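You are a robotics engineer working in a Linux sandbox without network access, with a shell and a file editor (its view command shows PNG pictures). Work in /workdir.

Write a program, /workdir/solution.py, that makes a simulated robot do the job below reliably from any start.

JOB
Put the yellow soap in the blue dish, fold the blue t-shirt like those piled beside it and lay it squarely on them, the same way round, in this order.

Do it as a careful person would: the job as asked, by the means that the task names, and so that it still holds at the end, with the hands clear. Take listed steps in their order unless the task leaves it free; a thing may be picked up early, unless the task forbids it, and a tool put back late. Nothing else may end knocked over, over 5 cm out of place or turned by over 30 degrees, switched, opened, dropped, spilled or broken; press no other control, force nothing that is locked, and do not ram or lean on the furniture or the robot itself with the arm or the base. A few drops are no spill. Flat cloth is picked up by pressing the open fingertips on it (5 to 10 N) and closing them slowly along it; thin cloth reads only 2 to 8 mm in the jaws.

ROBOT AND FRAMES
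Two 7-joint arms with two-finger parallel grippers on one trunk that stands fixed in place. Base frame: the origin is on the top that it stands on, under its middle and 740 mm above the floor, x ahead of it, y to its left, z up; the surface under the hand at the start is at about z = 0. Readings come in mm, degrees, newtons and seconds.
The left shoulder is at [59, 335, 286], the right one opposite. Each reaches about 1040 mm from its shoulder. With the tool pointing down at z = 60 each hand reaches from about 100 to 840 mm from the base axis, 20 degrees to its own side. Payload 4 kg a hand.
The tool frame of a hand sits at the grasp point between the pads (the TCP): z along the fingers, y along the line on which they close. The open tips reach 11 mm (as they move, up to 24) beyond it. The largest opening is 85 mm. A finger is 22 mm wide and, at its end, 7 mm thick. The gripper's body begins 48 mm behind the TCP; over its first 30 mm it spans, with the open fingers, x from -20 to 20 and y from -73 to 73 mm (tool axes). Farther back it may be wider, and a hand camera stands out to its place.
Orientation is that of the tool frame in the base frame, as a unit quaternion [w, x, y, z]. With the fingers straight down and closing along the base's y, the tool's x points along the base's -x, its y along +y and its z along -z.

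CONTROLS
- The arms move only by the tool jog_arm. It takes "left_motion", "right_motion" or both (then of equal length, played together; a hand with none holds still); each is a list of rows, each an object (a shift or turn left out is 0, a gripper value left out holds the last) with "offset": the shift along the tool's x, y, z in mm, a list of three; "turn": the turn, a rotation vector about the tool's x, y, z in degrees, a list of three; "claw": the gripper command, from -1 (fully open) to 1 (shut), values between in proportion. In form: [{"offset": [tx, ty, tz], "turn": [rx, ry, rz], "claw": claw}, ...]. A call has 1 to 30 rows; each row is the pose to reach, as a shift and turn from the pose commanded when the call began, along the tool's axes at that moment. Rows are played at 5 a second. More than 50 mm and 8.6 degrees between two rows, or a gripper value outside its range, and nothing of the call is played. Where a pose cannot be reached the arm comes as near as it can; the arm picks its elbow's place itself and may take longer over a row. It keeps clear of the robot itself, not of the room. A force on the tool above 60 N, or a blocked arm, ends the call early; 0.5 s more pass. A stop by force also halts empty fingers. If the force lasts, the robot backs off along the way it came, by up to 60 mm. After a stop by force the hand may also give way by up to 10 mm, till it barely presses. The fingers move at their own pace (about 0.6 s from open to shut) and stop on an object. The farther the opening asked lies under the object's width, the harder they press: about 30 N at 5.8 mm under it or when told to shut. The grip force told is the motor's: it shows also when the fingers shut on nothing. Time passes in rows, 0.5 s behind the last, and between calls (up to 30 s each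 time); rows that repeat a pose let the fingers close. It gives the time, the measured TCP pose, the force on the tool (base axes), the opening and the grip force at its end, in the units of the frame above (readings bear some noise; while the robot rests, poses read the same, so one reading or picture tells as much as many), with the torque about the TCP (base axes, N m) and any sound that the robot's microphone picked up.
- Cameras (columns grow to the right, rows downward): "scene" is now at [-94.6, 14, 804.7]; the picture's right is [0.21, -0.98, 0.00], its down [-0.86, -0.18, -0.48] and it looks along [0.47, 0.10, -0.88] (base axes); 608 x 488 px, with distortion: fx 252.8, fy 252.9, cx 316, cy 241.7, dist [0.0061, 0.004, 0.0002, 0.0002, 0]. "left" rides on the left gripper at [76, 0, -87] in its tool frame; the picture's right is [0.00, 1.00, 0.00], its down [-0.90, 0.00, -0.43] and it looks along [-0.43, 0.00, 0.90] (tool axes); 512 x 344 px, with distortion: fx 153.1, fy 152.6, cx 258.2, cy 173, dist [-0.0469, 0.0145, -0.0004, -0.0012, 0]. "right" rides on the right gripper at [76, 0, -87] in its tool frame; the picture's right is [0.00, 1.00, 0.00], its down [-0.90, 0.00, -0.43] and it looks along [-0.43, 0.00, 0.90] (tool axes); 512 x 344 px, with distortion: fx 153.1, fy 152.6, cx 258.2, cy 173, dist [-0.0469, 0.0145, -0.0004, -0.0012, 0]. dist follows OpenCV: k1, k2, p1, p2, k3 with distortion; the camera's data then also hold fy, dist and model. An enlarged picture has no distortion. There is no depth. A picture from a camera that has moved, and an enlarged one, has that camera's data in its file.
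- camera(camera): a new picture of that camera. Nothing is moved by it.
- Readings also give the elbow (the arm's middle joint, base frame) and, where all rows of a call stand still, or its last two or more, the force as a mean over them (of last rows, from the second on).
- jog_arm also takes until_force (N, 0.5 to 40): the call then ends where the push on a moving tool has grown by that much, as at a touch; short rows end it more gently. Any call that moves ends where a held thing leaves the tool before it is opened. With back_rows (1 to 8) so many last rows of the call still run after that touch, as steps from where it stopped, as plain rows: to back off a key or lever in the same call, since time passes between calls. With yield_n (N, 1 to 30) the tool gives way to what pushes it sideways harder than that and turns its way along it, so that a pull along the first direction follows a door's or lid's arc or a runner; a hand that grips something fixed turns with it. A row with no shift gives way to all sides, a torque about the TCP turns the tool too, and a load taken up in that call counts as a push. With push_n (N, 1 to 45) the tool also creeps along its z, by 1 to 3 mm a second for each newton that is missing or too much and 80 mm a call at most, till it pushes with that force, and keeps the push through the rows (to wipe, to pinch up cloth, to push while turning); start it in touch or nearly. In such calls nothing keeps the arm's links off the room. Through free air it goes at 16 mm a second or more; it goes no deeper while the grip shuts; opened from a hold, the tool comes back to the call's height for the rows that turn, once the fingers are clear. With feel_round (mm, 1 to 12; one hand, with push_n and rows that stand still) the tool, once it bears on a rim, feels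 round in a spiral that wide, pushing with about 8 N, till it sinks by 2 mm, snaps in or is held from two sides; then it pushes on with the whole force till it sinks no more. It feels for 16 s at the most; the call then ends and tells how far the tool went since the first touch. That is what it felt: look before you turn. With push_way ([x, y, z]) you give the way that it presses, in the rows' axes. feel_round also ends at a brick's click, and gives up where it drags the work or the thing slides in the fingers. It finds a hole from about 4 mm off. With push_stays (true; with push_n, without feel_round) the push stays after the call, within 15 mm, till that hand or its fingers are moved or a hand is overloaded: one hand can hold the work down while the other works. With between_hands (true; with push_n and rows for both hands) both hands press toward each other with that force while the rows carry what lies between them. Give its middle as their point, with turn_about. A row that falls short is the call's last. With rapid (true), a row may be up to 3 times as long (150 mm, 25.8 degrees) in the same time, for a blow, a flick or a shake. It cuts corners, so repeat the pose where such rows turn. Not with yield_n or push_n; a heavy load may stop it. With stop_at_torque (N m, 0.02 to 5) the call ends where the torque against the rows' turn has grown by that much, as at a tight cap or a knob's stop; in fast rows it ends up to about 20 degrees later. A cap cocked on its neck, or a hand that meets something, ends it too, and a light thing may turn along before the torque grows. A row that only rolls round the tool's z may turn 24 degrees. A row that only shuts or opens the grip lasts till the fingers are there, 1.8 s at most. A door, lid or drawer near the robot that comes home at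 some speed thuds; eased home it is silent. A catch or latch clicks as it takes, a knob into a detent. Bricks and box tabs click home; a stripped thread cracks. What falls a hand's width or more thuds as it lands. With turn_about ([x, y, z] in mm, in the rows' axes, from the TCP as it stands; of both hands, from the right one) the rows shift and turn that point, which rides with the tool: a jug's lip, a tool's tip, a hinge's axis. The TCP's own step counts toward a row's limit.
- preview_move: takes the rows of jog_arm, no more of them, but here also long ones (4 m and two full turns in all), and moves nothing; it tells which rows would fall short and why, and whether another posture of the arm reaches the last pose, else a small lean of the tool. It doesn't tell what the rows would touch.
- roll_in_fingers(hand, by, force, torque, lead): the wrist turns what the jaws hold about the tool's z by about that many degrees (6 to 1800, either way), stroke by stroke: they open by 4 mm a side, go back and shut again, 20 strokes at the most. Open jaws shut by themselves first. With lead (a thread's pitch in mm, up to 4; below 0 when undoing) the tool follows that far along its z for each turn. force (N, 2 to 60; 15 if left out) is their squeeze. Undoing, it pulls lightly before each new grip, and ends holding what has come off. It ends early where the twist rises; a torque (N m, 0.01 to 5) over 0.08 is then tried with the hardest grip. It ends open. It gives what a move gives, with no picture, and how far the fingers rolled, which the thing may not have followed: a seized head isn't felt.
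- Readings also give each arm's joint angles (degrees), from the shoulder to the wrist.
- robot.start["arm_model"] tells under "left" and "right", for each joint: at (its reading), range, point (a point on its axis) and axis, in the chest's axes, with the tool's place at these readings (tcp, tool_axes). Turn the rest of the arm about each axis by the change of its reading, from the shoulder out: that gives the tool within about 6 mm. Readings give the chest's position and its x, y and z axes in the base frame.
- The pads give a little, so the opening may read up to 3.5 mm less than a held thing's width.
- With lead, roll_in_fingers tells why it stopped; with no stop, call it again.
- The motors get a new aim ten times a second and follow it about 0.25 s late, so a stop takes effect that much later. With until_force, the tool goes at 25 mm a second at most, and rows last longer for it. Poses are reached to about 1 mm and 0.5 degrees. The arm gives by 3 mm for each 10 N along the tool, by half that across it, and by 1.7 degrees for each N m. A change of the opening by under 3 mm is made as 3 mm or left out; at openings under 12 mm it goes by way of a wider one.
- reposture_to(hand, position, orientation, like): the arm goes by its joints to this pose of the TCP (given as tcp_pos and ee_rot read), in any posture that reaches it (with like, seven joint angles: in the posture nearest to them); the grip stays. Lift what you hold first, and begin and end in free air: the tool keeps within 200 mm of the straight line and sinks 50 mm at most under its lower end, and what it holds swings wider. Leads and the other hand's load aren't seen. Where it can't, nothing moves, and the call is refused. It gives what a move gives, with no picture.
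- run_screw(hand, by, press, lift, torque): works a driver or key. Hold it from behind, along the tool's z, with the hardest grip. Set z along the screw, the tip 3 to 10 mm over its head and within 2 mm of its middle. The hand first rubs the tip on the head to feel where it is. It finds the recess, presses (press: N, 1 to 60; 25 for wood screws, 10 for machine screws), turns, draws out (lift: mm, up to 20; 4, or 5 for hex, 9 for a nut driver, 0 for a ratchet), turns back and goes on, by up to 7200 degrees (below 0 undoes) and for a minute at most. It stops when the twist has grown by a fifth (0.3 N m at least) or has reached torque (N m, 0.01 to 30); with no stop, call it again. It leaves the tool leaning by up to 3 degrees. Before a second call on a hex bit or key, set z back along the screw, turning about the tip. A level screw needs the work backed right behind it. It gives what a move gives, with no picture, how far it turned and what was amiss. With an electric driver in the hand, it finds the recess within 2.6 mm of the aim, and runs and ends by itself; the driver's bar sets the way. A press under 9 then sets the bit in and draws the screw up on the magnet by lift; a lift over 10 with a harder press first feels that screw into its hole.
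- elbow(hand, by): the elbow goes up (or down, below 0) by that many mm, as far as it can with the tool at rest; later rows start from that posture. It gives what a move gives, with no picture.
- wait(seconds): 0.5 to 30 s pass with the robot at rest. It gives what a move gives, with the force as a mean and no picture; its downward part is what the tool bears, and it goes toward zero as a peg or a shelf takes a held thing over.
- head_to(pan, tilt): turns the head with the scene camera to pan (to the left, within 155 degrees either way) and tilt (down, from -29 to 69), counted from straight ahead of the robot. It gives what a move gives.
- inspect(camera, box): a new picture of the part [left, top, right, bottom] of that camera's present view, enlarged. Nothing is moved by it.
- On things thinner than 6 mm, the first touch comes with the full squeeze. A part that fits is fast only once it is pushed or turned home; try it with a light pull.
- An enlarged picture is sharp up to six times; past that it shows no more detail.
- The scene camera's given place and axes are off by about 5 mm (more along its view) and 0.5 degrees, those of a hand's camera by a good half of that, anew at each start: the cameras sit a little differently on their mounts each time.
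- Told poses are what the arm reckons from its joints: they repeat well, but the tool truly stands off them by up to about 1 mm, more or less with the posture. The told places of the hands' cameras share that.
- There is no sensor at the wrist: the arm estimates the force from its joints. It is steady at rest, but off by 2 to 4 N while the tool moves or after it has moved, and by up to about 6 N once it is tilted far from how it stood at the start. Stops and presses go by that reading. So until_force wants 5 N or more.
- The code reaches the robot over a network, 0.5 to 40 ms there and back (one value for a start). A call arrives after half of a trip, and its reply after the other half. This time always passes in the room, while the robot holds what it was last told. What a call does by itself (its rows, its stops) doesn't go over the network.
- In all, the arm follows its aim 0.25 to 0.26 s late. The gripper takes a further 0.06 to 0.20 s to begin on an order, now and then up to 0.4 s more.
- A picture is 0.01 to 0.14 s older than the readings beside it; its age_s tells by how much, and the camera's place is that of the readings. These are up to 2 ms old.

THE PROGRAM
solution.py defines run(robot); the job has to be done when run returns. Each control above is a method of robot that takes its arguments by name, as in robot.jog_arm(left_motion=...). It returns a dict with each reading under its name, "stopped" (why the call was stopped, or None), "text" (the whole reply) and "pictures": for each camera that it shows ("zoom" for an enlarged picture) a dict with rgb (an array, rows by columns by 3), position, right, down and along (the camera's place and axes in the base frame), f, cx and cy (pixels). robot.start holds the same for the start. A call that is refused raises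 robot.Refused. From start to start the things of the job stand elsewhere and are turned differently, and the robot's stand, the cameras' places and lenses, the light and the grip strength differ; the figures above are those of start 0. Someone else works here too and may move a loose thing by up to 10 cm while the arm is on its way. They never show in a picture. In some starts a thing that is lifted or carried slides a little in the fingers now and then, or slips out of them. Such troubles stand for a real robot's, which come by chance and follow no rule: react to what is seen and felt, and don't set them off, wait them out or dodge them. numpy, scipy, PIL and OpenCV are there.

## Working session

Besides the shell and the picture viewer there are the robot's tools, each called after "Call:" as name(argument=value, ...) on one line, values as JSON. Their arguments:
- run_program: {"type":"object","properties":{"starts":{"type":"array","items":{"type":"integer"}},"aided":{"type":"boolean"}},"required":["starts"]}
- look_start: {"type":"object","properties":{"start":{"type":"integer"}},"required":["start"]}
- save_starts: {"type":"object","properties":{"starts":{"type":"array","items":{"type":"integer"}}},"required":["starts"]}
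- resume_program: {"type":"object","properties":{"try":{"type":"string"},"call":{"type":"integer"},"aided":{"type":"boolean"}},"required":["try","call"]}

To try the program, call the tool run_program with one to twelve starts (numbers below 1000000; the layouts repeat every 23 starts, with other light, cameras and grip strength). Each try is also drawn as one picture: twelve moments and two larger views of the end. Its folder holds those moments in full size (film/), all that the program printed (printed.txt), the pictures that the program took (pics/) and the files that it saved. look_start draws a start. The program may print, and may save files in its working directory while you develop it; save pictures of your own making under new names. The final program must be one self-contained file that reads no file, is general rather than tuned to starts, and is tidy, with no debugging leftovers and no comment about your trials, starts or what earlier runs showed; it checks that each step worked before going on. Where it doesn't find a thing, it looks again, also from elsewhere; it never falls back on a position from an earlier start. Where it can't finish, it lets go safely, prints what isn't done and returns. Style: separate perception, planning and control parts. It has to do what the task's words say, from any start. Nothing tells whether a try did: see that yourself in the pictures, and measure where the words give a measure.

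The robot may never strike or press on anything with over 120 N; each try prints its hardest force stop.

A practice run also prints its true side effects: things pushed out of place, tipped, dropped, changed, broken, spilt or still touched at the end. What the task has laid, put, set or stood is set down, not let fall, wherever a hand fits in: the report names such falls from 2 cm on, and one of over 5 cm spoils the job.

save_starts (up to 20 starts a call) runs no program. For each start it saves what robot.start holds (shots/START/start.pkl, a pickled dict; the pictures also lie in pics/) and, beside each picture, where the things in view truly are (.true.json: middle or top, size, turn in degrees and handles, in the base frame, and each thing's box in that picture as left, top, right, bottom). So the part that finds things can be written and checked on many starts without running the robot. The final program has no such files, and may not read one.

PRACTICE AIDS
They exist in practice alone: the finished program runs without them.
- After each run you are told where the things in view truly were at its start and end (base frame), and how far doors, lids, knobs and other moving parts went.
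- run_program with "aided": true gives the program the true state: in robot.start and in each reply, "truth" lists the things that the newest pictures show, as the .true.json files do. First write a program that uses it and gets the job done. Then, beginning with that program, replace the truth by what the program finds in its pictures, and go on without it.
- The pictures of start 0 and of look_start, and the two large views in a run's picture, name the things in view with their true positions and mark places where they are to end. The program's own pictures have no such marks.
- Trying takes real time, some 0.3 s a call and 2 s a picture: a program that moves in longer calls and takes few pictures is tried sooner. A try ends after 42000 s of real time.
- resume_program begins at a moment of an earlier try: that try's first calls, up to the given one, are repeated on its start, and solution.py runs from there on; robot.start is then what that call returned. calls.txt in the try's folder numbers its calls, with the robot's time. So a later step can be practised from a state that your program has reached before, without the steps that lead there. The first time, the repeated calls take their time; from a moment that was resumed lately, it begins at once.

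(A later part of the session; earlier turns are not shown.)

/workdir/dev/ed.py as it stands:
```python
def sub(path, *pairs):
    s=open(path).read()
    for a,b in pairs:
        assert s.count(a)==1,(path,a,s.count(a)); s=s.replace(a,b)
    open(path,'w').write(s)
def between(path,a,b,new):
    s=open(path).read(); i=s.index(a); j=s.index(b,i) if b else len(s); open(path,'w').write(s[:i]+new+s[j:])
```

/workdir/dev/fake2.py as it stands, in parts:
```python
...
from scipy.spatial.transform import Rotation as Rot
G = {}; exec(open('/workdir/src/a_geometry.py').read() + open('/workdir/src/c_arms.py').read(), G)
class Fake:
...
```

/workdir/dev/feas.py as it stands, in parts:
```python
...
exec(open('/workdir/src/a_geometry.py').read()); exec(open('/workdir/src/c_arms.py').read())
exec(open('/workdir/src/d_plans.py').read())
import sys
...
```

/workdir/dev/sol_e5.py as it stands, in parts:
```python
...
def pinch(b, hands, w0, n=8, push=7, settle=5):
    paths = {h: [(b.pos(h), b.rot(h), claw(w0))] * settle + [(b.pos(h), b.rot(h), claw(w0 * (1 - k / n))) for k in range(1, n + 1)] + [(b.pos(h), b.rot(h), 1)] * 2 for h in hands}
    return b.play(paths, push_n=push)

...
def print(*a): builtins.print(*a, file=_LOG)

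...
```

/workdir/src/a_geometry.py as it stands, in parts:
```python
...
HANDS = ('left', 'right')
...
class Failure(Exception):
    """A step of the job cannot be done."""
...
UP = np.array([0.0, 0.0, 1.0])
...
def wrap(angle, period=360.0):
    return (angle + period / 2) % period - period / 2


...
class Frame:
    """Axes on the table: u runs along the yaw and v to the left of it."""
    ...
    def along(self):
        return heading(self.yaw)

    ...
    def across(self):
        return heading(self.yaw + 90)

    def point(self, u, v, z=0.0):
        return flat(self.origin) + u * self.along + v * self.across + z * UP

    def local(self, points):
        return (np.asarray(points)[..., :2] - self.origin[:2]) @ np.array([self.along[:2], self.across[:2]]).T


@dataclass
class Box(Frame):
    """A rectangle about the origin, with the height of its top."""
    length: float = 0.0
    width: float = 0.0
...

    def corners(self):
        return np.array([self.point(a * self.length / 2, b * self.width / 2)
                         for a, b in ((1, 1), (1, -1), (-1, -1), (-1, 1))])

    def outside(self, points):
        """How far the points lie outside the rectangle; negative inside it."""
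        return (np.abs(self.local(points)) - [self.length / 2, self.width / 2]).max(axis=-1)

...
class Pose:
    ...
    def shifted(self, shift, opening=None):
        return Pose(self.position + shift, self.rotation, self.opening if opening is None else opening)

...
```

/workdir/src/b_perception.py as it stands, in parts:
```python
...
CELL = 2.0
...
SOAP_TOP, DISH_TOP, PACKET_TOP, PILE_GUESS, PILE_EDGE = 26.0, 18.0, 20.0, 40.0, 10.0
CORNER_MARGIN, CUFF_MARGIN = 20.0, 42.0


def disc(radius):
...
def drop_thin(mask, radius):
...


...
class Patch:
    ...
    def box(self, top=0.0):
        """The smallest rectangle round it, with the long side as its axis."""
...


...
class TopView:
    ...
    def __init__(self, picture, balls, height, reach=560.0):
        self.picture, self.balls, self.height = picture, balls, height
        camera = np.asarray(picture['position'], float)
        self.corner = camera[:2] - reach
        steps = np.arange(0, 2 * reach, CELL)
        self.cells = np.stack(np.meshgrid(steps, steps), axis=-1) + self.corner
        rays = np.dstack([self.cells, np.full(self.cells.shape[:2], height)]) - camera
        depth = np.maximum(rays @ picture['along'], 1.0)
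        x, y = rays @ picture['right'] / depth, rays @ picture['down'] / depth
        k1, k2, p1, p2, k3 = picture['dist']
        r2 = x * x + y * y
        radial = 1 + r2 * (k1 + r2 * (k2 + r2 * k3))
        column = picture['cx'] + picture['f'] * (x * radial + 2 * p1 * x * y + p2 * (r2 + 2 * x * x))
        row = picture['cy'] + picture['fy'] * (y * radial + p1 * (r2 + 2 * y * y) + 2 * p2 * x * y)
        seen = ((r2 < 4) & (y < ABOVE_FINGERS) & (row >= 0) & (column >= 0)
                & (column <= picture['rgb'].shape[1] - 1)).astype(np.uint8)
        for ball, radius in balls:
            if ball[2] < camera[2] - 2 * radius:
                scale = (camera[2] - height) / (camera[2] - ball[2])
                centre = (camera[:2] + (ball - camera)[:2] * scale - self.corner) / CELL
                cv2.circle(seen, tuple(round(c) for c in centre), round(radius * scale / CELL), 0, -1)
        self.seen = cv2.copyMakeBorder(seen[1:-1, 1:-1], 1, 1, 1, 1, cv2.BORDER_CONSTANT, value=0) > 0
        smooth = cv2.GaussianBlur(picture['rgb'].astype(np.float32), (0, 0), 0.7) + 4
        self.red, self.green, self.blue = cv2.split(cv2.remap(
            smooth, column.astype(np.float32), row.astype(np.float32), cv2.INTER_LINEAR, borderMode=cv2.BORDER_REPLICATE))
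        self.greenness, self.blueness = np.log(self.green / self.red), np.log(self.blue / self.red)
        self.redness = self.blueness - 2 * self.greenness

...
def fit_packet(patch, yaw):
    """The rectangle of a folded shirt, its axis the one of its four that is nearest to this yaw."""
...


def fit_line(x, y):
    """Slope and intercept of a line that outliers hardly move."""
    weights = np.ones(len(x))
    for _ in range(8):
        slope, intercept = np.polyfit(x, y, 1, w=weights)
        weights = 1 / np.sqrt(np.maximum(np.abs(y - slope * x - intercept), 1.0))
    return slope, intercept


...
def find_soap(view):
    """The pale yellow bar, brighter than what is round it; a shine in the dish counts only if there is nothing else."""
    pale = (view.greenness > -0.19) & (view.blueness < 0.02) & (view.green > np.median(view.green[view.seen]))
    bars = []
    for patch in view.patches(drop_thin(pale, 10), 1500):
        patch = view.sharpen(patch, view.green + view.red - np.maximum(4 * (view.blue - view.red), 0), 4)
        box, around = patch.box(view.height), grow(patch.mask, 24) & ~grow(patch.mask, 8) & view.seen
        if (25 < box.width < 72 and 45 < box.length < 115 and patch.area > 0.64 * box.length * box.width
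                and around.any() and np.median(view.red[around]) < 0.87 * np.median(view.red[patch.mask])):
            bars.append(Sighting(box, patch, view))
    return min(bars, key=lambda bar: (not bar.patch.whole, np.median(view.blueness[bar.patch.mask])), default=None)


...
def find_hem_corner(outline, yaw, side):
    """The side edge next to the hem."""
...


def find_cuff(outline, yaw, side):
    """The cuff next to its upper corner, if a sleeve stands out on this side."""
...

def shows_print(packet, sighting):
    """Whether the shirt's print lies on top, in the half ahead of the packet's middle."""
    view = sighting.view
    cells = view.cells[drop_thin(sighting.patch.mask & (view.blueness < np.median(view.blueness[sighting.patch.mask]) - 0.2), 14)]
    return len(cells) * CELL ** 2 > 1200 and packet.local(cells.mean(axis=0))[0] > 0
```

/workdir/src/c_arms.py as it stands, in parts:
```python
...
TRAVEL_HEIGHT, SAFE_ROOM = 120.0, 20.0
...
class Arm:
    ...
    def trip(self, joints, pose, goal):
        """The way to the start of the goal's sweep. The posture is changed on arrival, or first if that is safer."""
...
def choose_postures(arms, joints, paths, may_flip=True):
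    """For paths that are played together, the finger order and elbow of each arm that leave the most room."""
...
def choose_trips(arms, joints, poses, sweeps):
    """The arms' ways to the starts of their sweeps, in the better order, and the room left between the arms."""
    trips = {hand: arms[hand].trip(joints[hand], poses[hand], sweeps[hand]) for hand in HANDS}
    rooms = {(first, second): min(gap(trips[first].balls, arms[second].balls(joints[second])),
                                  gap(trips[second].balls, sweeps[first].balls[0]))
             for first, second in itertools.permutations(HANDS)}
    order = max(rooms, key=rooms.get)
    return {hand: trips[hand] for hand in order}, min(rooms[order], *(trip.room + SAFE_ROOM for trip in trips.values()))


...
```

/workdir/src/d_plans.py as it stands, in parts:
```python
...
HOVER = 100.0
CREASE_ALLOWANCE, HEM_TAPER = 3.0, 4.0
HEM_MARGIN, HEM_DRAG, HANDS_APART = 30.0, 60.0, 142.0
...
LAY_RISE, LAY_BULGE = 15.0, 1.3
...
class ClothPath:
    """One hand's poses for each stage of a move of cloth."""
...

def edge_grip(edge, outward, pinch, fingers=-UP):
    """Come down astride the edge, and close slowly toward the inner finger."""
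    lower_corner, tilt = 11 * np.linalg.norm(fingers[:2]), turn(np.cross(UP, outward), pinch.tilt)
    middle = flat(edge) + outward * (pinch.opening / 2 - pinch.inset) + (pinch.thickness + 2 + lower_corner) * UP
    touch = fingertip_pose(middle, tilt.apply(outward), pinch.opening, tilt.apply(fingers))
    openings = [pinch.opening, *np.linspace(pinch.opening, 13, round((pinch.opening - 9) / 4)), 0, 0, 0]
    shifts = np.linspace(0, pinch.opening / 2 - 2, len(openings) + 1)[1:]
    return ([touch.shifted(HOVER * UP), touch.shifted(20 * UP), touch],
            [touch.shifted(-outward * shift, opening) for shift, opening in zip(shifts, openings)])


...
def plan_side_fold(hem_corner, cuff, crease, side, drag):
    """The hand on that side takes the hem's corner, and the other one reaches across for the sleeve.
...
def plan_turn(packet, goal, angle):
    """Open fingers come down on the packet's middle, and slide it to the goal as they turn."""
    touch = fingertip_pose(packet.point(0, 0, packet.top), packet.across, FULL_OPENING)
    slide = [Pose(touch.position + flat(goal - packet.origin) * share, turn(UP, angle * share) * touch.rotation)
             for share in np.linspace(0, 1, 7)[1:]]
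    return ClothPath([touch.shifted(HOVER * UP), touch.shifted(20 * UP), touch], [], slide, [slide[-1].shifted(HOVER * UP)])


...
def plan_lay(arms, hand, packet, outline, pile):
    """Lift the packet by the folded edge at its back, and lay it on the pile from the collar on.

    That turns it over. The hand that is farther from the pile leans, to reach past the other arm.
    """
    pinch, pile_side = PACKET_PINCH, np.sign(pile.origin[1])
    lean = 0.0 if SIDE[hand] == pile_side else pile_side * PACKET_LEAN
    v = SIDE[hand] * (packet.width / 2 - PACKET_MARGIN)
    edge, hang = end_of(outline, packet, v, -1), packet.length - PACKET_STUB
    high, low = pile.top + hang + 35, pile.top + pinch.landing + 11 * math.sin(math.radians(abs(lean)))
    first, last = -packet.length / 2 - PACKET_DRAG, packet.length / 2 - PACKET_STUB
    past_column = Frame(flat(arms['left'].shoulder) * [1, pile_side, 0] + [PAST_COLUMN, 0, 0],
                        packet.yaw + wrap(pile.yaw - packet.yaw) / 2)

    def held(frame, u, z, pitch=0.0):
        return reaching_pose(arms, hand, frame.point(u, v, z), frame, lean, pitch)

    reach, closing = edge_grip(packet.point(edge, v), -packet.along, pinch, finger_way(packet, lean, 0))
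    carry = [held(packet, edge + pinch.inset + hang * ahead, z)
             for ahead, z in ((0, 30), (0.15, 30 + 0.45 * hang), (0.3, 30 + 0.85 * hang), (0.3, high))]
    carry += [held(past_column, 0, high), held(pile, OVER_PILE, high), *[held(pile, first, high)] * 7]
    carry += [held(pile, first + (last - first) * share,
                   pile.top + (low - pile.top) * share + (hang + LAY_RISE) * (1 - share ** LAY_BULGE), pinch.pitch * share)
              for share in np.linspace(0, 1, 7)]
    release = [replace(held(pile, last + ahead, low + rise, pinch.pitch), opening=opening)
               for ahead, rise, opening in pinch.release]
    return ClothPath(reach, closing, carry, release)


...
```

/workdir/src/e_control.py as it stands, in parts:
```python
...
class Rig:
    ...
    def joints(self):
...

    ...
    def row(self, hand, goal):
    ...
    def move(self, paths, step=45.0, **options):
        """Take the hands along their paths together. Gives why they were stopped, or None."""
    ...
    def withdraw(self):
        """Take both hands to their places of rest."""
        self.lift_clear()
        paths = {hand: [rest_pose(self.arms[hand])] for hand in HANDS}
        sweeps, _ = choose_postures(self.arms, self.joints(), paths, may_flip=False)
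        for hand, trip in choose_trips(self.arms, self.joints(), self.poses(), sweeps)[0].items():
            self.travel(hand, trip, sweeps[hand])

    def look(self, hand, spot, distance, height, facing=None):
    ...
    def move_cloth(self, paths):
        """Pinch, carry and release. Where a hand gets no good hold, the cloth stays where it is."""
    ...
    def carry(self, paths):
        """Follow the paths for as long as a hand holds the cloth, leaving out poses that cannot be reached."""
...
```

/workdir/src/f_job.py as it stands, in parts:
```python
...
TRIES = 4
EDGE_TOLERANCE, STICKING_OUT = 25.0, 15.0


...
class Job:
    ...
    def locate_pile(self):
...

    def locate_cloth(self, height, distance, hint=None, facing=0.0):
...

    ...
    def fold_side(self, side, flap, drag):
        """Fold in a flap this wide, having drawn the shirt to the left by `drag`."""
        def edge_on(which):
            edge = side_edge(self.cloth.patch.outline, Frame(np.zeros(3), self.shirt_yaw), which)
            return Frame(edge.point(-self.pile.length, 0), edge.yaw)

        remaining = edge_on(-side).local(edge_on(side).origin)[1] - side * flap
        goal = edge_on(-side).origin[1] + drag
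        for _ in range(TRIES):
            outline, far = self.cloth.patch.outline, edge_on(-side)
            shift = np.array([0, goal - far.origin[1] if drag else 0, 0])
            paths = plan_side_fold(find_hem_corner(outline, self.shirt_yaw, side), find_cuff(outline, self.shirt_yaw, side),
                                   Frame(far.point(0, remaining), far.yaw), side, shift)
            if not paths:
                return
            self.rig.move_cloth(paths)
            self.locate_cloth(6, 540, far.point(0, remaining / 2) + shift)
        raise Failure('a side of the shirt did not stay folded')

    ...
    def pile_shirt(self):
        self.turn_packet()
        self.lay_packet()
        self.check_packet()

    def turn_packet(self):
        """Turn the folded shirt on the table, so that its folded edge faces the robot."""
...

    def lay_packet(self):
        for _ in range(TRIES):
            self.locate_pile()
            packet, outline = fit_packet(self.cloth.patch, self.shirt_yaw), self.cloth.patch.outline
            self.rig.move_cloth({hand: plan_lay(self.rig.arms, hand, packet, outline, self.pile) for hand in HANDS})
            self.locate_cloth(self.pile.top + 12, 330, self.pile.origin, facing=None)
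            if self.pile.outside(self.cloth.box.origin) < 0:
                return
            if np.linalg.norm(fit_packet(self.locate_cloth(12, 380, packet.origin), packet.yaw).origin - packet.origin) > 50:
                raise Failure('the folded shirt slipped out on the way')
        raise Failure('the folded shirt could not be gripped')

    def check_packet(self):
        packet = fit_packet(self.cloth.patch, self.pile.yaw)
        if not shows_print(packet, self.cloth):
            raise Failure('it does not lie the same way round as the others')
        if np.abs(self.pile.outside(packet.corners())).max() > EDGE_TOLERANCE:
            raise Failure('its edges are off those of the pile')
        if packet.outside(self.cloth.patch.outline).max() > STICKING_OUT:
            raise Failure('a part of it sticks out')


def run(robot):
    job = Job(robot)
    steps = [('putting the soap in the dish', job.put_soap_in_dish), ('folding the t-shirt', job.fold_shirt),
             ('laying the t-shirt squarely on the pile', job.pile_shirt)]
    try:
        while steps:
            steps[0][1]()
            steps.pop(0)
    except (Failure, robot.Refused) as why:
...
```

```bash
cd /workdir; cat dev/chk.py; echo -----; cat dev/res.py; echo -----; cat dev/sym.py; echo ----; cat dev/cl.py; echo ----; cat dev/ed.py; echo; cat dev/fake3.py
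```

```text
"""chk.py RUN starts: the program's own final check on saved pictures"""
import sys, pickle, glob
exec(open('/workdir/src/a_geometry.py').read()+open('/workdir/src/b_perception.py').read())
r=lambda x: np.round(x).astype(int).tolist()
for s in sys.argv[2:]:
    fs=sorted(glob.glob(f'/workdir/runs/{sys.argv[1]}_start{s}/cloth*.pkl'),key=lambda f:int(f.split('cloth')[-1][:-4]))
    D=pickle.load(open(fs[-1],'rb')); pi=D['truth']['folded red t-shirt']; P=Box(flat(pi['centre']),pi['yaw']-90,233,210)
    S=find_cloth(TopView(D['picture'],D['balls'],55)); b=fit_packet(S.patch,P.yaw); L=P.local(S.patch.outline)
    print(s,'print',shows_print(b,S),'off',r(P.local(b.origin)),'yaw',r(b.yaw-P.yaw),'LW',r([b.length,b.width]),'corners',r(P.outside(b.corners())),'stick',r(b.outside(S.patch.outline).max()),'extent-true n/f/r/l',r([-L[:,0].min()-122,L[:,0].max()-122,-L[:,1].min()-107.5,L[:,1].max()-107.5]),'fill',round(S.patch.area/(S.patch.box().length*S.patch.box().width),2))
-----
import sys, pickle, glob
exec(open('/workdir/src/a_geometry.py').read()+open('/workdir/src/b_perception.py').read())
r=lambda x: np.round(x).astype(int).tolist()
for s in sys.argv[2:]:
    fs=sorted(glob.glob(f'/workdir/runs/{sys.argv[1]}_start{s}/cloth*.pkl'),key=lambda f:int(f.split('cloth')[-1][:-4]))
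    if not fs: continue
    D=pickle.load(open(fs[-1],'rb')); pi=D['truth']['folded red t-shirt']; t=D['truth']['blue t-shirt']; F=Frame(flat(pi['centre']),pi['yaw']-90)
    c=np.array(t['corners']); L=F.local(c); e=[c[1]-c[0],c[2]-c[1]]; k=int(abs(unit(e[1])@F.along)>abs(unit(e[0])@F.along))
    print(s,'size',r(np.linalg.norm(e[k][:2])),r(np.linalg.norm(e[1-k][:2])),'yaw',r(wrap(azimuth(e[k])-F.yaw,180)),'over near/far/right/left',r([-L[:,0].min()-122,L[:,0].max()-122,-L[:,1].min()-107.5,L[:,1].max()-107.5]),'top',t['top_z'],
      'hem',[r([*F.local(np.array(q)),q[2]]) for q in t['own_corners'][:2]],'neck',[r([*F.local(np.array(v)),v[2]]) for k,v in t.items() if 'top_edge' in k or 'middle' in k or 'neck' in k])
print(t)
-----
"""sym.py RUN starts: widths of the strip and where the neck sits in it, and in the packet"""
import sys, pickle, glob
exec(open('/workdir/src/a_geometry.py').read()+open('/workdir/src/b_perception.py').read())
r=lambda x: np.round(x).astype(int).tolist()
for s in sys.argv[2:]:
    fs=sorted(glob.glob(f'/workdir/runs/{sys.argv[1]}_start{s}/cloth*.pkl'),key=lambda f:int(f.split('cloth')[-1][:-4])); out=[]
    for k,nm in ((2,'strip'),(3,'hem'),(4,'turned')):
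        D=pickle.load(open(fs[k],'rb')); S=find_cloth(TopView(D['picture'],D['balls'],D['height'])); b=fit_box(S.patch,4) if k==2 else fit_packet(S.patch,0); L=b.local(S.patch.outline); t=D['truth']['blue t-shirt']
        def w(u):
            m=np.abs(L[:,0]-u)<12; return r([L[m,1].min(),L[m,1].max()])
        us=(-0.35,0,0.42) if k==2 else (-0.35,0.35)
        out.append(f"{nm} y{b.yaw:.0f} {b.length:.0f} "+''.join(str(w(u*b.length)).replace(' ','') for u in us)+f" neck {b.local(np.array(t['neck']))[1]:.0f} hem {r(b.local(np.array(t['own_corners'][:2]))[:,1])}")
    print(s,*out,sep=' | ')
----
"""cl.py RUN cols scale which(1-based, or -1 last) starts... : top views of the cloth sightings"""
import sys, pickle, glob, os
sys.path.insert(0,'/workdir/dev')
exec(open('/workdir/src/a_geometry.py').read()+open('/workdir/src/b_perception.py').read())
from ortho import project
def crop(p,c,yaw,z,r,s):
    F=Frame(flat(c),yaw); U,W=np.meshgrid(np.arange(r,-r,-1/s),np.arange(r,-r,-1/s),indexing='ij')
    uv=np.nan_to_num(project(p,F.origin+U[...,None]*F.along+W[...,None]*F.across+z*UP),nan=-9).astype(np.float32)
    im=cv2.remap(p['rgb'],uv[...,0],uv[...,1],cv2.INTER_CUBIC)
    return im,lambda P:tuple(int(round((r-a)*s)) for a in F.local(P)[::-1])
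if __name__=='__main__':
    run,cols,size,r=sys.argv[1],int(sys.argv[2]),int(sys.argv[3]),float(sys.argv[4]); ims=[]
    for s in sys.argv[6:]:
        fs=sorted(glob.glob(f'/workdir/runs/{run}_start{s}/cloth*.pkl'),key=lambda f:int(f.split('cloth')[-1][:-4]))
        for k in map(int,sys.argv[5].split(',')):
            if not fs or k>len(fs): continue
            D=pickle.load(open(fs[k-1 if k>0 else k],'rb')); pi=D['truth']['folded red t-shirt']; c=D['box'][0]; yaw=0
            on=np.linalg.norm(c[:2]-pi['centre'][:2])<120
            if on: c,yaw=pi['centre'],pi['yaw']-90
            im,px=crop(D['picture'],c,yaw,D['height'],r,size/2/r); im=cv2.resize(im,(size,size))
            g=im.astype(np.float32); m=np.percentile(g[size//3:2*size//3,size//3:2*size//3,1],70); im=np.clip(255*(g/m*0.8)**1.6,0,255).astype(np.uint8)
            if on:
                for q in Box(flat(c),yaw,244,215).corners(): cv2.drawMarker(im,px(q),(0,255,0),cv2.MARKER_CROSS,9)
            t=D['truth']['blue t-shirt']
            cv2.putText(im,f"{s}:{k} z{t.get('top_z','')}",(2,12),0,.45,(255,255,0)); ims.append(im)
    while len(ims)%cols: ims.append(ims[0]*0)
    cv2.imwrite('/workdir/dev/m.png',np.vstack([np.hstack(ims[i:i+cols]) for i in range(0,len(ims),cols)])[:,:,::-1])
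----
def sub(path, *pairs):
    s=open(path).read()
    for a,b in pairs:
        assert s.count(a)==1,(path,a,s.count(a)); s=s.replace(a,b)
    open(path,'w').write(s)
def between(path,a,b,new):
    s=open(path).read(); i=s.index(a); j=s.index(b,i) if b else len(s); open(path,'w').write(s[:i]+new+s[j:])

"""fake2 + drawn pictures + a polygon for the cloth: runs the whole program offline"""
import sys, time, importlib.util, numpy as np, cv2, json, traceback
sys.path.insert(0,'/workdir/dev')
from fake2 import Fake, G, Rot
class Fake3(Fake):
    def __init__(s,n,m):
        super().__init__(n); s.m=m; T={t['name']:t for t in s.start['truth']}; s.T=T
        B=lambda t,off,l,w,top: m.Box(m.flat(t['centre']),t['yaw']+off,l,w,top)
        s.pile=B(T['folded red t-shirt'],-90,232,208,41); s.soap=B(T['yellow soap'],90,75,45,30); s.dish=B(T['blue dish'],0,120,90,22)
        s.F=m.Frame(np.array([78.,54-100*(n%23==7),0]),4)
        half=[(0,0),(-5,45),(-18,70),(10,182),(96,277),(205,222),(190,182),(483,182)]
        s.poly=np.array(half+[(u,-v) for u,v in half[::-1]],float); s.z=3; s.stage=0; s.held=0
    def camera(s,camera):
        m=s.m; x,X,_,_=s.A[camera].forward(s.q[camera])
        p=dict(position=x+X@[76,0,-87],right=X@[0,1,0],down=X@m.unit([-.9,0,-.43]),along=X@m.unit([-.43,0,.9]),f=153.,fy=153.,cx=258.,cy=173.,dist=[0]*5)
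        im=np.zeros((344,512,3),np.uint8); im[:]=(160,105,60)
        def draw(P,z,c):
            P=np.array(P,float); P=np.concatenate([np.linspace(a,b,20) for a,b in zip(P,np.roll(P,-1,0))]); P[:,2]=z; d=P-p['position']; dz=np.maximum(d@p['along'],5)
            uv=np.c_[258+153*(d@p['right'])/dz,173+153*(d@p['down'])/dz]; cv2.fillPoly(im,[np.round(uv*16).astype(np.int32)],c,cv2.LINE_AA,4)
        draw(s.dish.corners(),18,(70,120,160)); draw(s.pile.corners(),31,(220,110,100))
        draw([s.pile.point(55+45*np.cos(a),45*np.sin(a)) for a in np.linspace(0,6.2,20)],41,(240,210,150))
        draw(s.soap.corners(),26,(230,205,140)); draw([s.F.point(u,v) for u,v in s.poly],s.z,(150,185,205))
        if s.z>50: draw([s.pile.point(55+45*np.cos(a),45*np.sin(a)) for a in np.linspace(0,6.2,20)],55,(240,210,150))
        p['rgb']=im; r=s.rep(); r['pictures']={camera:p}; return r
    def jog_arm(s,**kw):
        m=s.m; w0=dict(s.w); r=super().jog_arm(**kw)
        for h in s.A:
            if h+'_motion' not in kw: continue
            P=np.array(r[h+'_tcp_pos'])
            if 'until_force' in kw and s.w[h]==0 and s.pile.outside(P)<0 and P[2]<66:
                s.q[h],_=s.A[h].solve(s.q[h],G['Pose'](np.array([P[0],P[1],65.3]),Rot.from_matrix(s.A[h].forward(s.q[h])[1]))); r=s.rep(); r['stopped']='touch'
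            elif s.w[h]==0 and w0[h]>0 and P[2]<60: s.held=45 if s.soap.outside(P)<0 else 4; r=s.rep()
            elif s.w[h]>0 and s.held==45:
                s.held=0; s.soap=m.Box(m.flat(P),s.dish.yaw,75,45,30); r=s.rep()
        return r
def load():
    spec=importlib.util.spec_from_file_location('sol','/workdir/solution.py'); m=importlib.util.module_from_spec(spec); sys.modules['sol']=m; spec.loader.exec_module(m); return m
def hook(m,f):
    def after(name,fn):
        o=getattr(m,name)
        def w(*a,**k):
            f.pending=lambda: fn(*a,**k); return o(*a,**k)
        setattr(m,name,w)
    def side(hc,cuff,crease,sd,drag):
        lim=sd*f.F.local(crease.origin)[1]; f.F.origin=f.F.origin+0.7*drag; f.poly[:,1]=sd*np.minimum(sd*f.poly[:,1],lim); f.z=6
    def hem(*a): f.poly[:,0]=np.minimum(f.poly[:,0],222); f.F.origin=f.F.origin+[40,0,0]; f.z=12
    def trn(packet,goal,angle,*a):
        f.poly=f.F.local(np.array([f.F.point(u,v) for u,v in f.poly]))-f.F.local(packet.origin); f.F=m.Frame(goal,f.F.yaw+angle)
    def lay(arms,hand,packet,outline,pile,*a): f.F=m.Frame(pile.origin,pile.yaw); f.z=53
    after('plan_side_fold',side); after('plan_hem_fold',hem); after('plan_turn',trn); after('plan_lay',lay)
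    for name in ('move_cloth','slide_cloth'):
        def mk(o):
            def w(*a,**k):
                r=o(*a,**k); f.pending(); f.pending=lambda:None; f.marks.append(round(f.t)); return r
            return w
        setattr(m.Rig,name,mk(getattr(m.Rig,name)))
    f.marks=[]
if __name__=='__main__':
    for n in sys.argv[1:]:
        t=time.process_time(); m=load(); f=Fake3(int(n),m); hook(m,f)
        try: m.run(f)
        except Exception: traceback.print_exc()
        print(n,'time',round(f.t),f.marks,'calls',f.n,'repostures',f.rp,'cpu',round(time.process_time()-t),'back',f.back,'wide',f.wide,'low',f.low,f.notes,flush=True)
```

```bash
cd /workdir; python dev/res.py 019 0 1 2 3 6 8 9 10 11 13 14 19; python dev/chk.py 019 0 1 2 3 6 8 9 10 11 13 14 19; python dev/cl.py 019 4 380 170 -1 0 1 2 3 6 8 9 10 11 13 14 19
```

```text
0 size 214 181 yaw -2 over near/far/right/left [-4, -7, -11, -18] top 82.0 hem [[-100, -29, 43], [-66, 41, 47]] neck [[-120, -6, 42]]
1 size 214 190 yaw -2 over near/far/right/left [-17, -1, -20, 1] top 84.0 hem [[-91, -46, 49], [-66, 46, 45]] neck [[-110, 3, 43]]
2 size 219 181 yaw 5 over near/far/right/left [-16, -10, 1, -16] top 84.0 hem [[-93, -65, 58], [-86, 59, 46]] neck [[-116, -14, 42]]
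3 size 224 185 yaw 4 over near/far/right/left [-3, -10, 3, -18] top 82.0 hem [[-93, -60, 55], [-60, 36, 49]] neck [[-122, -35, 37]]
6 size 219 189 yaw 0 over near/far/right/left [-17, -3, -13, -2] top 85.0 hem [[-85, -45, 44], [-67, 52, 45]] neck [[-109, 10, 43]]
8 size 230 191 yaw 1 over near/far/right/left [-9, -1, -2, -17] top 80.0 hem [[-93, -71, 48], [-56, 39, 50]] neck [[-116, -20, 43]]
9 size 232 184 yaw 1 over near/far/right/left [-1, 6, -13, -3] top 82.0 hem [[-86, -69, 51], [-67, 39, 47]] neck [[-123, 10, 41]]
10 size 231 205 yaw 2 over near/far/right/left [-8, 6, -13, 3] top 83.0 hem [[-87, -86, 46], [-60, 62, 48]] neck [[-124, 9, 40]]
11 size 223 200 yaw 2 over near/far/right/left [-12, 0, -2, -14] top 86.0 hem [[-85, -51, 50], [-49, 52, 48]] neck [[-119, -11, 43]]
13 size 236 174 yaw -3 over near/far/right/left [4, -2, -11, -2] top 83.0 hem [[-104, -67, 51], [-70, 63, 45]] neck [[-123, 11, 39]]
14 size 231 201 yaw -1 over near/far/right/left [-5, 3, -13, 2] top 83.0 hem [[-103, -60, 51], [-66, 46, 50]] neck [[-118, 5, 43]]
19 size 227 190 yaw 2 over near/far/right/left [-5, 2, 5, -18] top 83.0 hem [[-81, -57, 43], [-51, 55, 46]] neck [[-116, -28, 43]]
{'name': 'blue t-shirt', 'centre': [271.0, 544.0, 57.0], 'corners': [[115.0, 588.0, 47.0], [178.0, 409.0, 41.0], [395.0, 475.0, 58.0], [335.0, 660.0, 73.0]], 'top_z': 83.0, 'own_corners': [[185.0, 468.0, 43.0], [184.0, 584.0, 46.0], [209.0, 498.0, 64.0], [229.0, 578.0, 50.0]], 'lies_open': 0.28, 'neck': [143.0, 487.0, 43.0]}
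0 print True off [3, 3] yaw -2 LW [248, 201] corners [14, 7, 8, 3] stick 14 extent-true n/f/r/l [11, 8, 0, -1] fill 0.88
1 print True off [10, 9] yaw -1 LW [238, 203] corners [15, 11, -6, 8] stick 15 extent-true n/f/r/l [0, 8, -12, 8] fill 0.88
2 print True off [5, -7] yaw 3 LW [239, 212] corners [2, 13, 14, 4] stick 6 extent-true n/f/r/l [2, 3, 14, -6] fill 0.88
3 print True off [0, -8] yaw 3 LW [241, 200] corners [-1, 9, 9, 9] stick 12 extent-true n/f/r/l [7, 1, 5, -5] fill 0.87
6 print True off [14, 3] yaw -2 LW [245, 212] corners [23, 17, -5, 7] stick 9 extent-true n/f/r/l [-3, 18, -1, 6] fill 0.9
8 print True off [11, -2] yaw 0 LW [250, 214] corners [19, 20, 4, 0] stick 11 extent-true n/f/r/l [3, 14, 3, 5] fill 0.89
9 print True off [6, 2] yaw -4 LW [248, 211] corners [20, 7, 8, 10] stick 8 extent-true n/f/r/l [1, 14, -1, 5] fill 0.91
10 print True off [8, 9] yaw -2 LW [253, 228] corners [23, 13, 6, 23] stick 7 extent-true n/f/r/l [1, 18, 2, 22] fill 0.88
11 print True off [11, -3] yaw 1 LW [250, 208] corners [17, 21, 4, 0] stick 14 extent-true n/f/r/l [1, 17, 4, 7] fill 0.86
13 print True off [1, -3] yaw -6 LW [242, 208] corners [15, 14, 13, 7] stick 7 extent-true n/f/r/l [3, 6, 1, 3] fill 0.9
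14 print True off [7, 4] yaw -3 LW [241, 207] corners [17, 5, 3, 10] stick 10 extent-true n/f/r/l [-1, 11, -5, 7] fill 0.89
19 print True off [8, -9] yaw 3 LW [250, 206] corners [11, 21, 13, 6] stick 12 extent-true n/f/r/l [6, 13, 10, -3] fill 0.87
```

View /workdir/dev/m.png

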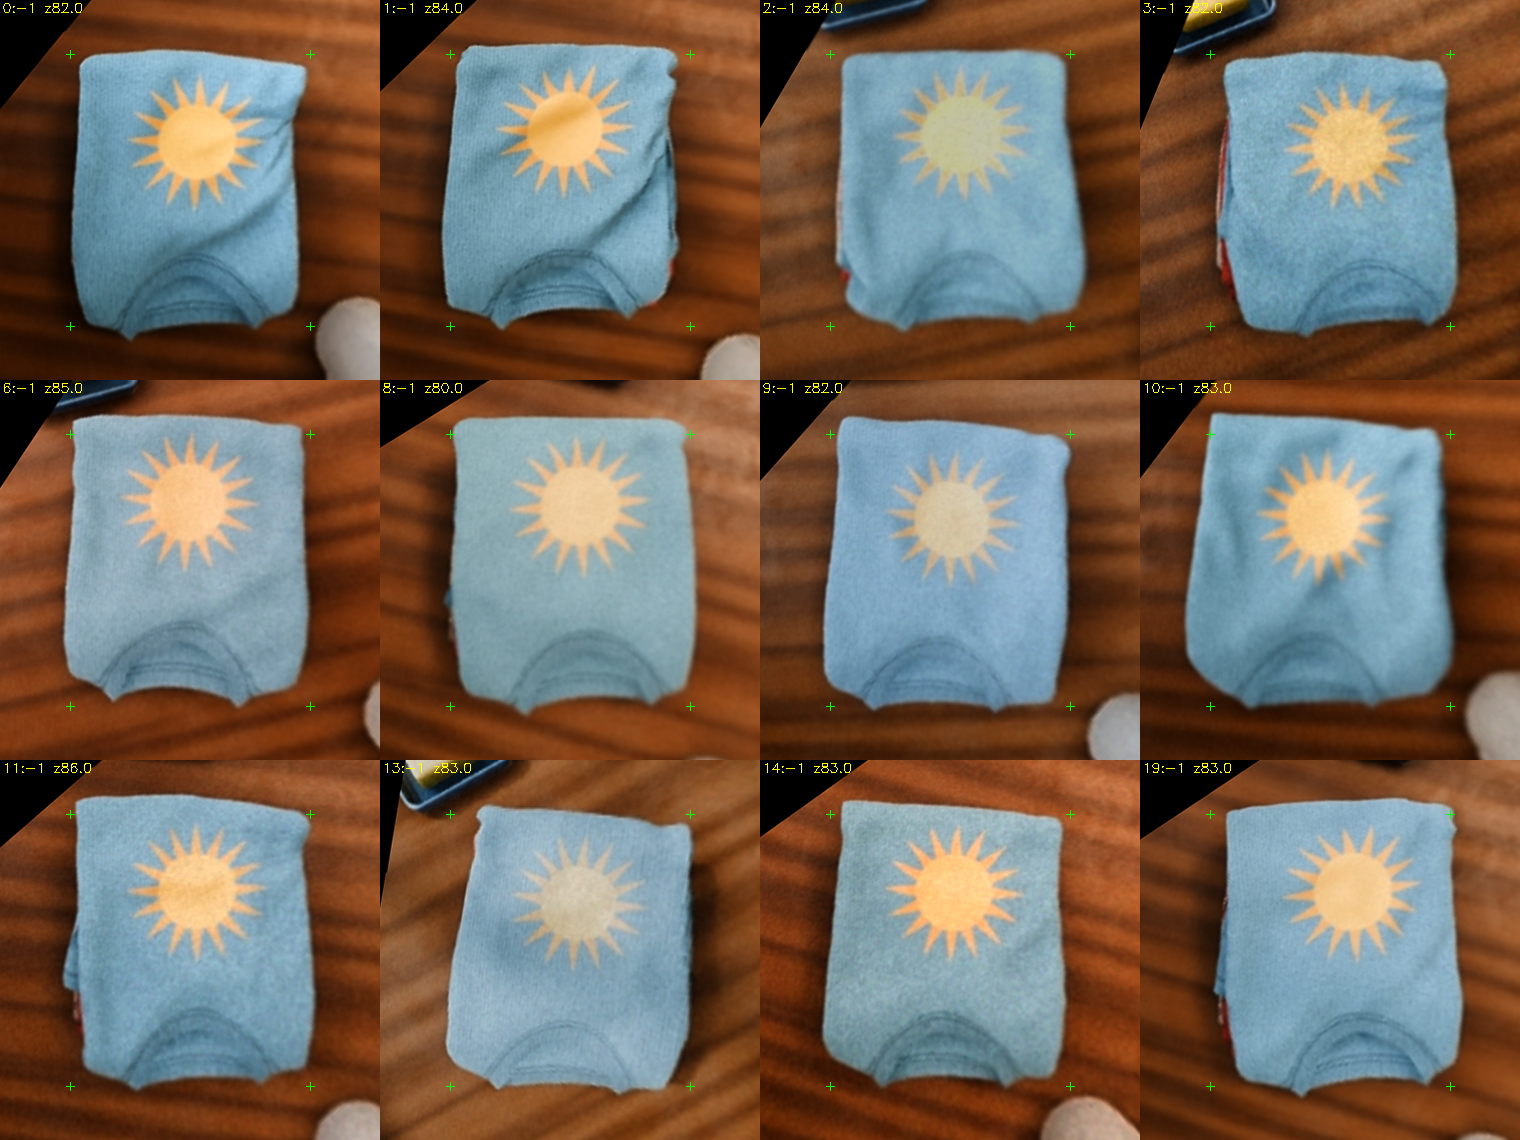

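```bash
cd /workdir; cp -r src /tmp/src_019; cat > /tmp/e1.py <<'EOF'
import sys; sys.path.insert(0,'/workdir/dev')
from ed import sub, between
B='/workdir/src/b_perception.py'; D='/workdir/src/d_plans.py'; F='/workdir/src/f_job.py'; C='/workdir/src/c_arms.py'; E='/workdir/src/e_control.py'
sub(B,
("""CORNER_MARGIN, CUFF_MARGIN = 20.0, 42.0
""","""CORNER_MARGIN, CUFF_MARGIN = 20.0, 42.0
EDGE_TOLERANCE, STICKING_OUT = 25.0, 15.0
"""),
("""        self.red, self.green, self.blue = cv2.split(cv2.remap(
            smooth, column.astype(np.float32), row.astype(np.float32), cv2.INTER_LINEAR, borderMode=cv2.BORDER_REPLICATE))
""","""        self.red, self.green, self.blue = cv2.split(cv2.remap(
            smooth, np.float32(column), np.float32(row), cv2.INTER_LINEAR, borderMode=cv2.BORDER_REPLICATE))
"""),
('''    """Slope and intercept of a line that outliers hardly move."""
''','''    """Slope and intercept of a line that outliers hardly move."""
    if len(np.unique(x)) < 3:
        raise Failure('an edge could not be made out')
'''),
('''    """The pale yellow bar, brighter than what is round it; a shine in the dish counts only if there is nothing else."""''',
 '''    """The pale yellow bar, brighter than its surroundings. It is preferred to a shine in the dish, which is bluer."""'''),
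)
between(B,'def shows_print(',None,'''def shows_print(packet, shirt):
    """Whether the shirt's print lies on top, in the half ahead of the packet's middle."""
    view, mask = shirt.view, shirt.patch.mask
    cells = view.cells[drop_thin(mask & (view.blueness < np.median(view.blueness[mask]) - 0.2), 14)]
    return len(cells) * CELL ** 2 > 1200 and packet.local(cells.mean(axis=0))[0] > 0


def find_fault(shirt, pile):
    """What keeps the sighted shirt from lying neatly on the pile as it was sighted before, or None."""
    packet, outline = fit_packet(shirt.patch, pile.box.yaw), shirt.patch.outline
    low, high = pile.box.extents(outline) - pile.box.extents(pile.patch.outline)
    if not shows_print(packet, shirt):
        return 'it does not lie the same way round as the others'
    if np.abs([low, high, high - low]).max() > EDGE_TOLERANCE:
        return 'its edges are off those of the pile'
    if packet.outside(outline[packet.local(outline)[:, 0] > -packet.length / 2]).max() > STICKING_OUT:
        return 'a part of it sticks out'
    return None
''')
sub('/workdir/src/a_geometry.py',
("""np.array([self.along[:2], self.across[:2]]).T

""","""np.array([self.along[:2], self.across[:2]]).T

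    def extents(self, points):
        \"\"\"The least and the greatest (u, v) of the points.\"\"\"
        return np.percentile(self.local(points), [0, 100], axis=0)

"""))
sub(D,("CREASE_ALLOWANCE, HEM_TAPER = 3.0, 4.0","CREASE_ALLOWANCE, HEM_TAPER = 2.5, 8.0"))
sub(F,
("""EDGE_TOLERANCE, STICKING_OUT = 25.0, 15.0
""",""),
("""        remaining = edge_on(-side).local(edge_on(side).origin)[1] - side * flap
        goal = edge_on(-side).origin[1] + drag
        for _ in range(TRIES):
            outline, far = self.cloth.patch.outline, edge_on(-side)
            shift = np.array([0, goal - far.origin[1] if drag else 0, 0])
            paths = plan_side_fold(find_hem_corner(outline, self.shirt_yaw, side), find_cuff(outline, self.shirt_yaw, side),
                                   Frame(far.point(0, remaining), far.yaw), side, shift)
""","""        near, far = edge_on(side), edge_on(-side)
        remaining, skew = far.local(near.origin)[1] - side * flap, wrap(near.yaw - far.yaw)
        goal = far.origin[1] + drag
        for _ in range(TRIES):
            outline, far = self.cloth.patch.outline, edge_on(-side)
            shift = np.array([0, goal - far.origin[1] if drag else 0, 0])
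            corner, cuff = find_hem_corner(outline, self.shirt_yaw, side), find_cuff(outline, self.shirt_yaw, side)
            paths = plan_side_fold(corner, cuff, Frame(far.point(0, remaining), far.yaw + skew), side, shift)
"""),
("""        self.turn_packet()
        self.lay_packet()
        self.check_packet()
""","""        self.turn_packet()
        pile = self.lay_packet()
        if fault := find_fault(self.cloth, pile):
            raise Failure(fault)
"""))
between(F,'    def lay_packet(self):',None,'''    def lay_packet(self):
        """Take the folded shirt over to the pile. Gives the last sighting of the bare pile."""
        for _ in range(TRIES):
            pile = self.locate_pile()
            packet, outline = fit_packet(self.cloth.patch, self.shirt_yaw), self.cloth.patch.outline
            self.rig.move_cloth({hand: plan_lay(self.rig.arms, hand, packet, outline, self.pile) for hand in HANDS})
            self.locate_cloth(self.pile.top + 16, 330, self.pile.origin, facing=None)
            if self.pile.outside(self.cloth.box.origin) < 0:
                return pile
            left_behind = fit_packet(self.locate_cloth(12, 380, packet.origin), packet.yaw)
            if np.linalg.norm(left_behind.origin - packet.origin) > 50:
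                raise Failure('the folded shirt slipped out on the way')
        raise Failure('the folded shirt could not be gripped')


def run(robot):
    job = Job(robot)
    steps = [('putting the soap in the dish', job.put_soap_in_dish), ('folding the t-shirt', job.fold_shirt),
             ('laying the t-shirt squarely on the pile', job.pile_shirt)]
    try:
        while steps:
            steps[0][1]()
            steps.pop(0)
    except (Failure, robot.Refused) as why:
        print(f"Not done: {', '.join(name for name, _ in steps)} ({why}).")
    finally:
        for tidy_up in (job.rig.set_down, job.rig.withdraw):
            with contextlib.suppress(Failure, robot.Refused):
                tidy_up()
''')
sub(E,("""        sweeps, _ = choose_postures(self.arms, self.joints(), paths, may_flip=False)
""","""        sweeps, _ = choose_postures(self.arms, self.joints(), paths, may_flip=False)
        if sweeps is None:
            raise Failure('the arms cannot reach their places of rest')
"""))
sub(C,("""    return {hand: trips[hand] for hand in order}, min(rooms[order], *(trip.room + SAFE_ROOM for trip in trips.values()))
""","""    room = min(rooms[order], *(trip.room + SAFE_ROOM for trip in trips.values()))
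    return {hand: trips[hand] for hand in order}, room
"""))
sub(D,("""    return ClothPath([touch.shifted(HOVER * UP), touch.shifted(20 * UP), touch], [], slide, [slide[-1].shifted(HOVER * UP)])
""","""    return ClothPath(descent(touch), [], slide, [slide[-1].shifted(HOVER * UP)])
"""),
("""    return ([touch.shifted(HOVER * UP), touch.shifted(20 * UP), touch],
            [touch.shifted(-outward * shift, opening) for shift, opening in zip(shifts, openings)])
""","""    return descent(touch), [touch.shifted(-outward * shift, opening) for shift, opening in zip(shifts, openings)]
"""),
('''def edge_grip(edge,''','''def descent(touch):
    return [touch.shifted(HOVER * UP), touch.shifted(20 * UP), touch]


def edge_grip(edge,'''),
("""    carry += [held(pile, first + (last - first) * share,
                   pile.top + (low - pile.top) * share + (hang + LAY_RISE) * (1 - share ** LAY_BULGE), pinch.pitch * share)
              for share in np.linspace(0, 1, 7)]
""","""    for share in np.linspace(0, 1, 7):
        height = pile.top + (low - pile.top) * share + (hang + LAY_RISE) * (1 - share ** LAY_BULGE)
        carry.append(held(pile, first + (last - first) * share, height, pinch.pitch * share))
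"""))
EOF
python /tmp/e1.py; src/build.sh; awk 'length>120{print FILENAME": "FNR": "length}' solution.py; python -m pyflakes solution.py 2>&1 | head; grep -n "corners()" solution.py; cat dev/pk.py | head -20
```

```text
python3.13: No module named pyflakes
"""pk.py RUN k starts: sighting k with the fitted packet and the true corners"""
import sys; sys.path.insert(0,'/workdir/dev')
from cl import *
ims=[]; size,r=300,170
for s in sys.argv[3:]:
    fs=sorted(glob.glob(f'/workdir/runs/{sys.argv[1]}_start{s}/cloth*.pkl'),key=lambda f:int(f.split('cloth')[-1][:-4]))
    for k in map(int,sys.argv[2].split(',')):
        D=pickle.load(open(fs[k-1 if k>0 else k],'rb')); S=find_cloth(TopView(D['picture'],D['balls'],D['height'])); b=fit_packet(S.patch,0)
        im,px=crop(D['picture'],b.origin,b.yaw,D['height'],r,size/2/r); im=cv2.resize(im,(size,size))
        g=im.astype(np.float32); m=np.percentile(g[size//3:2*size//3,size//3:2*size//3,1],70); im=np.clip(255*(g/m*0.8)**2,0,255).astype(np.uint8)
        for q in b.corners(): cv2.drawMarker(im,px(q),(0,255,0),cv2.MARKER_CROSS,9)
        t=D['truth']['blue t-shirt']
        for q in t['own_corners']: cv2.circle(im,px(np.array(q)),3,(255,0,0),-1)
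        cv2.circle(im,px(np.array(t['neck'])),3,(255,255,0),-1)
        cv2.putText(im,f"{s}:{k} {b.length:.0f}x{b.width:.0f} y{b.yaw:.0f} z{t.get('top_z','')}",(2,12),0,.45,(255,255,0)); ims.append(im)
while len(ims)%4: ims.append(ims[0]*0)
cv2.imwrite('/workdir/dev/m.png',np.vstack([np.hstack(ims[i:i+4]) for i in range(0,len(ims),4)])[:,:,::-1])
```

```bash
cd /workdir; python - <<'EOF'
import sys; sys.path.insert(0,'/workdir/dev')
from ed import sub, between
between('/workdir/src/a_geometry.py','    def corners(self):','    def outside(','')
open('/workdir/dev/extra.py','w').write('''
Box.corners = lambda s: np.array([s.point(a * s.length / 2, b * s.width / 2) for a, b in ((1, 1), (1, -1), (-1, -1), (-1, 1))])
''')
for f in ('cl.py','chk.py'):
    sub('/workdir/dev/'+f,("open('/workdir/src/b_perception.py').read())","open('/workdir/src/b_perception.py').read()+open('/workdir/dev/extra.py').read())"))
sub('/workdir/dev/fake3.py',("spec.loader.exec_module(m); return m","spec.loader.exec_module(m); exec(open('/workdir/dev/extra.py').read(),vars(m)); return m"))
EOF
ls runs/019_start0 runs/019_start0/pics | head -80; cat runs/019_start0/pics/$(ls runs/019_start0/pics | grep json | tail -1) | head -c 1200; tail -12 runs/019_start0/log.txt | cut -c1-220
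```

```text
runs/019_start0:
calls.txt
cloth1.pkl
cloth2.pkl
cloth3.pkl
cloth4.pkl
cloth5.pkl
cloth6.pkl
film
film.png
log.txt
pics
printed.txt
solution.py
v_l00.png
v_l01.png

runs/019_start0/pics:
000_left.json
000_left.png
000_right.json
000_right.png
000_scene.json
000_scene.png
009_left.json
009_left.png
013_left.json
013_left.png
024_left.json
024_left.png
026_left.json
026_left.png
031_left.json
031_left.png
037_left.json
037_left.png
046_left.json
046_left.png
053_right.json
053_right.png
071_right.json
071_right.png
085_right.json
085_right.png
102_right.json
102_right.png
112_right.json
112_right.png
118_left.json
118_left.png
129_zoom.json
129_zoom.png
131_zoom.json
131_zoom.png
140_left.json
140_left.png
{"position": [212.4, 554.2, 381.8], "right": [0.8244, -0.566, -0.0009], "down": [-0.5098, -0.7433, 0.4331], "along": [-0.2459, -0.3565, -0.9013], "f": 153.1, "cx": 258.2, "cy": 173.0, "fy": 152.6, "dist": [-0.0469, 0.0145, -0.0004, -0.0012, 0], "model": "radial", "age_s": 0.131}SAMPLE l00 293.8 tips [-122, 63, 291] [-120, -66, 291] neck [-138, -27, 75] own [-121, -36, 75] [-100, 23, 85] [-149, -46, 163] [-110, 60, 162]
100 jog t=298.1 real=4074 L[301, 599, 79] F[0, -1, 2] w=6.8 g=11.0 R[302, 457, 82] F[-1, 1, 2] w=7.2 g=25.0 E315 
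SAMPLE l01 298.1 tips [96, 65, 59] [95, -63, 64] neck [-117, -14, 41] own [-96, -37, 44] [-65, 35, 47] [-37, -40, 57] [-20, 59, 56]
102 jog t=300.8 real=4174 L[339, 601, 164] F[0, 1, 0] w=40.0 g=0.0 R[340, 455, 165] F[0, 1, -4] w=40.3 g=0.0 E293 
103 jog t=305.3 real=4190 R[580, 40, 192] F[0, 0, 0] w=85.0 g=0.1 E294 
104 jog t=309.2 real=4200 R[392, -431, 232] F[0, 1, -1] w=85.3 g=0.1 E294 
105 rep t=312.5 real=4207 R[392, -431, 233] F[-1, 1, -1] w=85.3 g=0.0 E294 
106 jog t=315.0 real=4213 L[170, 491, 294] F[1, 0, -1] w=85.3 g=0.0 E-29 
107 rep t=322.8 real=4230 L[170, 492, 295] F[2, 0, -1] w=85.3 g=0.0 E171 
SEEN blue t-shirt [194, 529] [0, 268, 218] truth {'centre': [215, 528, 56], 'corners': [[74, 605, 47], [98, 426, 44], [312, 439, 76], [306, 623, 51]], 'top_z': 82, 'own_corners': [[102, 488, 43], [130, 561, 47], [161, 48
109 jog t=325.8 real=4238 L[392, 431, 233] F[0, 1, -1] w=85.3 g=0.0 E195 
110 rep t=328.4 real=4244 L[392, 431, 233] F[2, 2, 0] w=85.3 g=0.0 E145 
```

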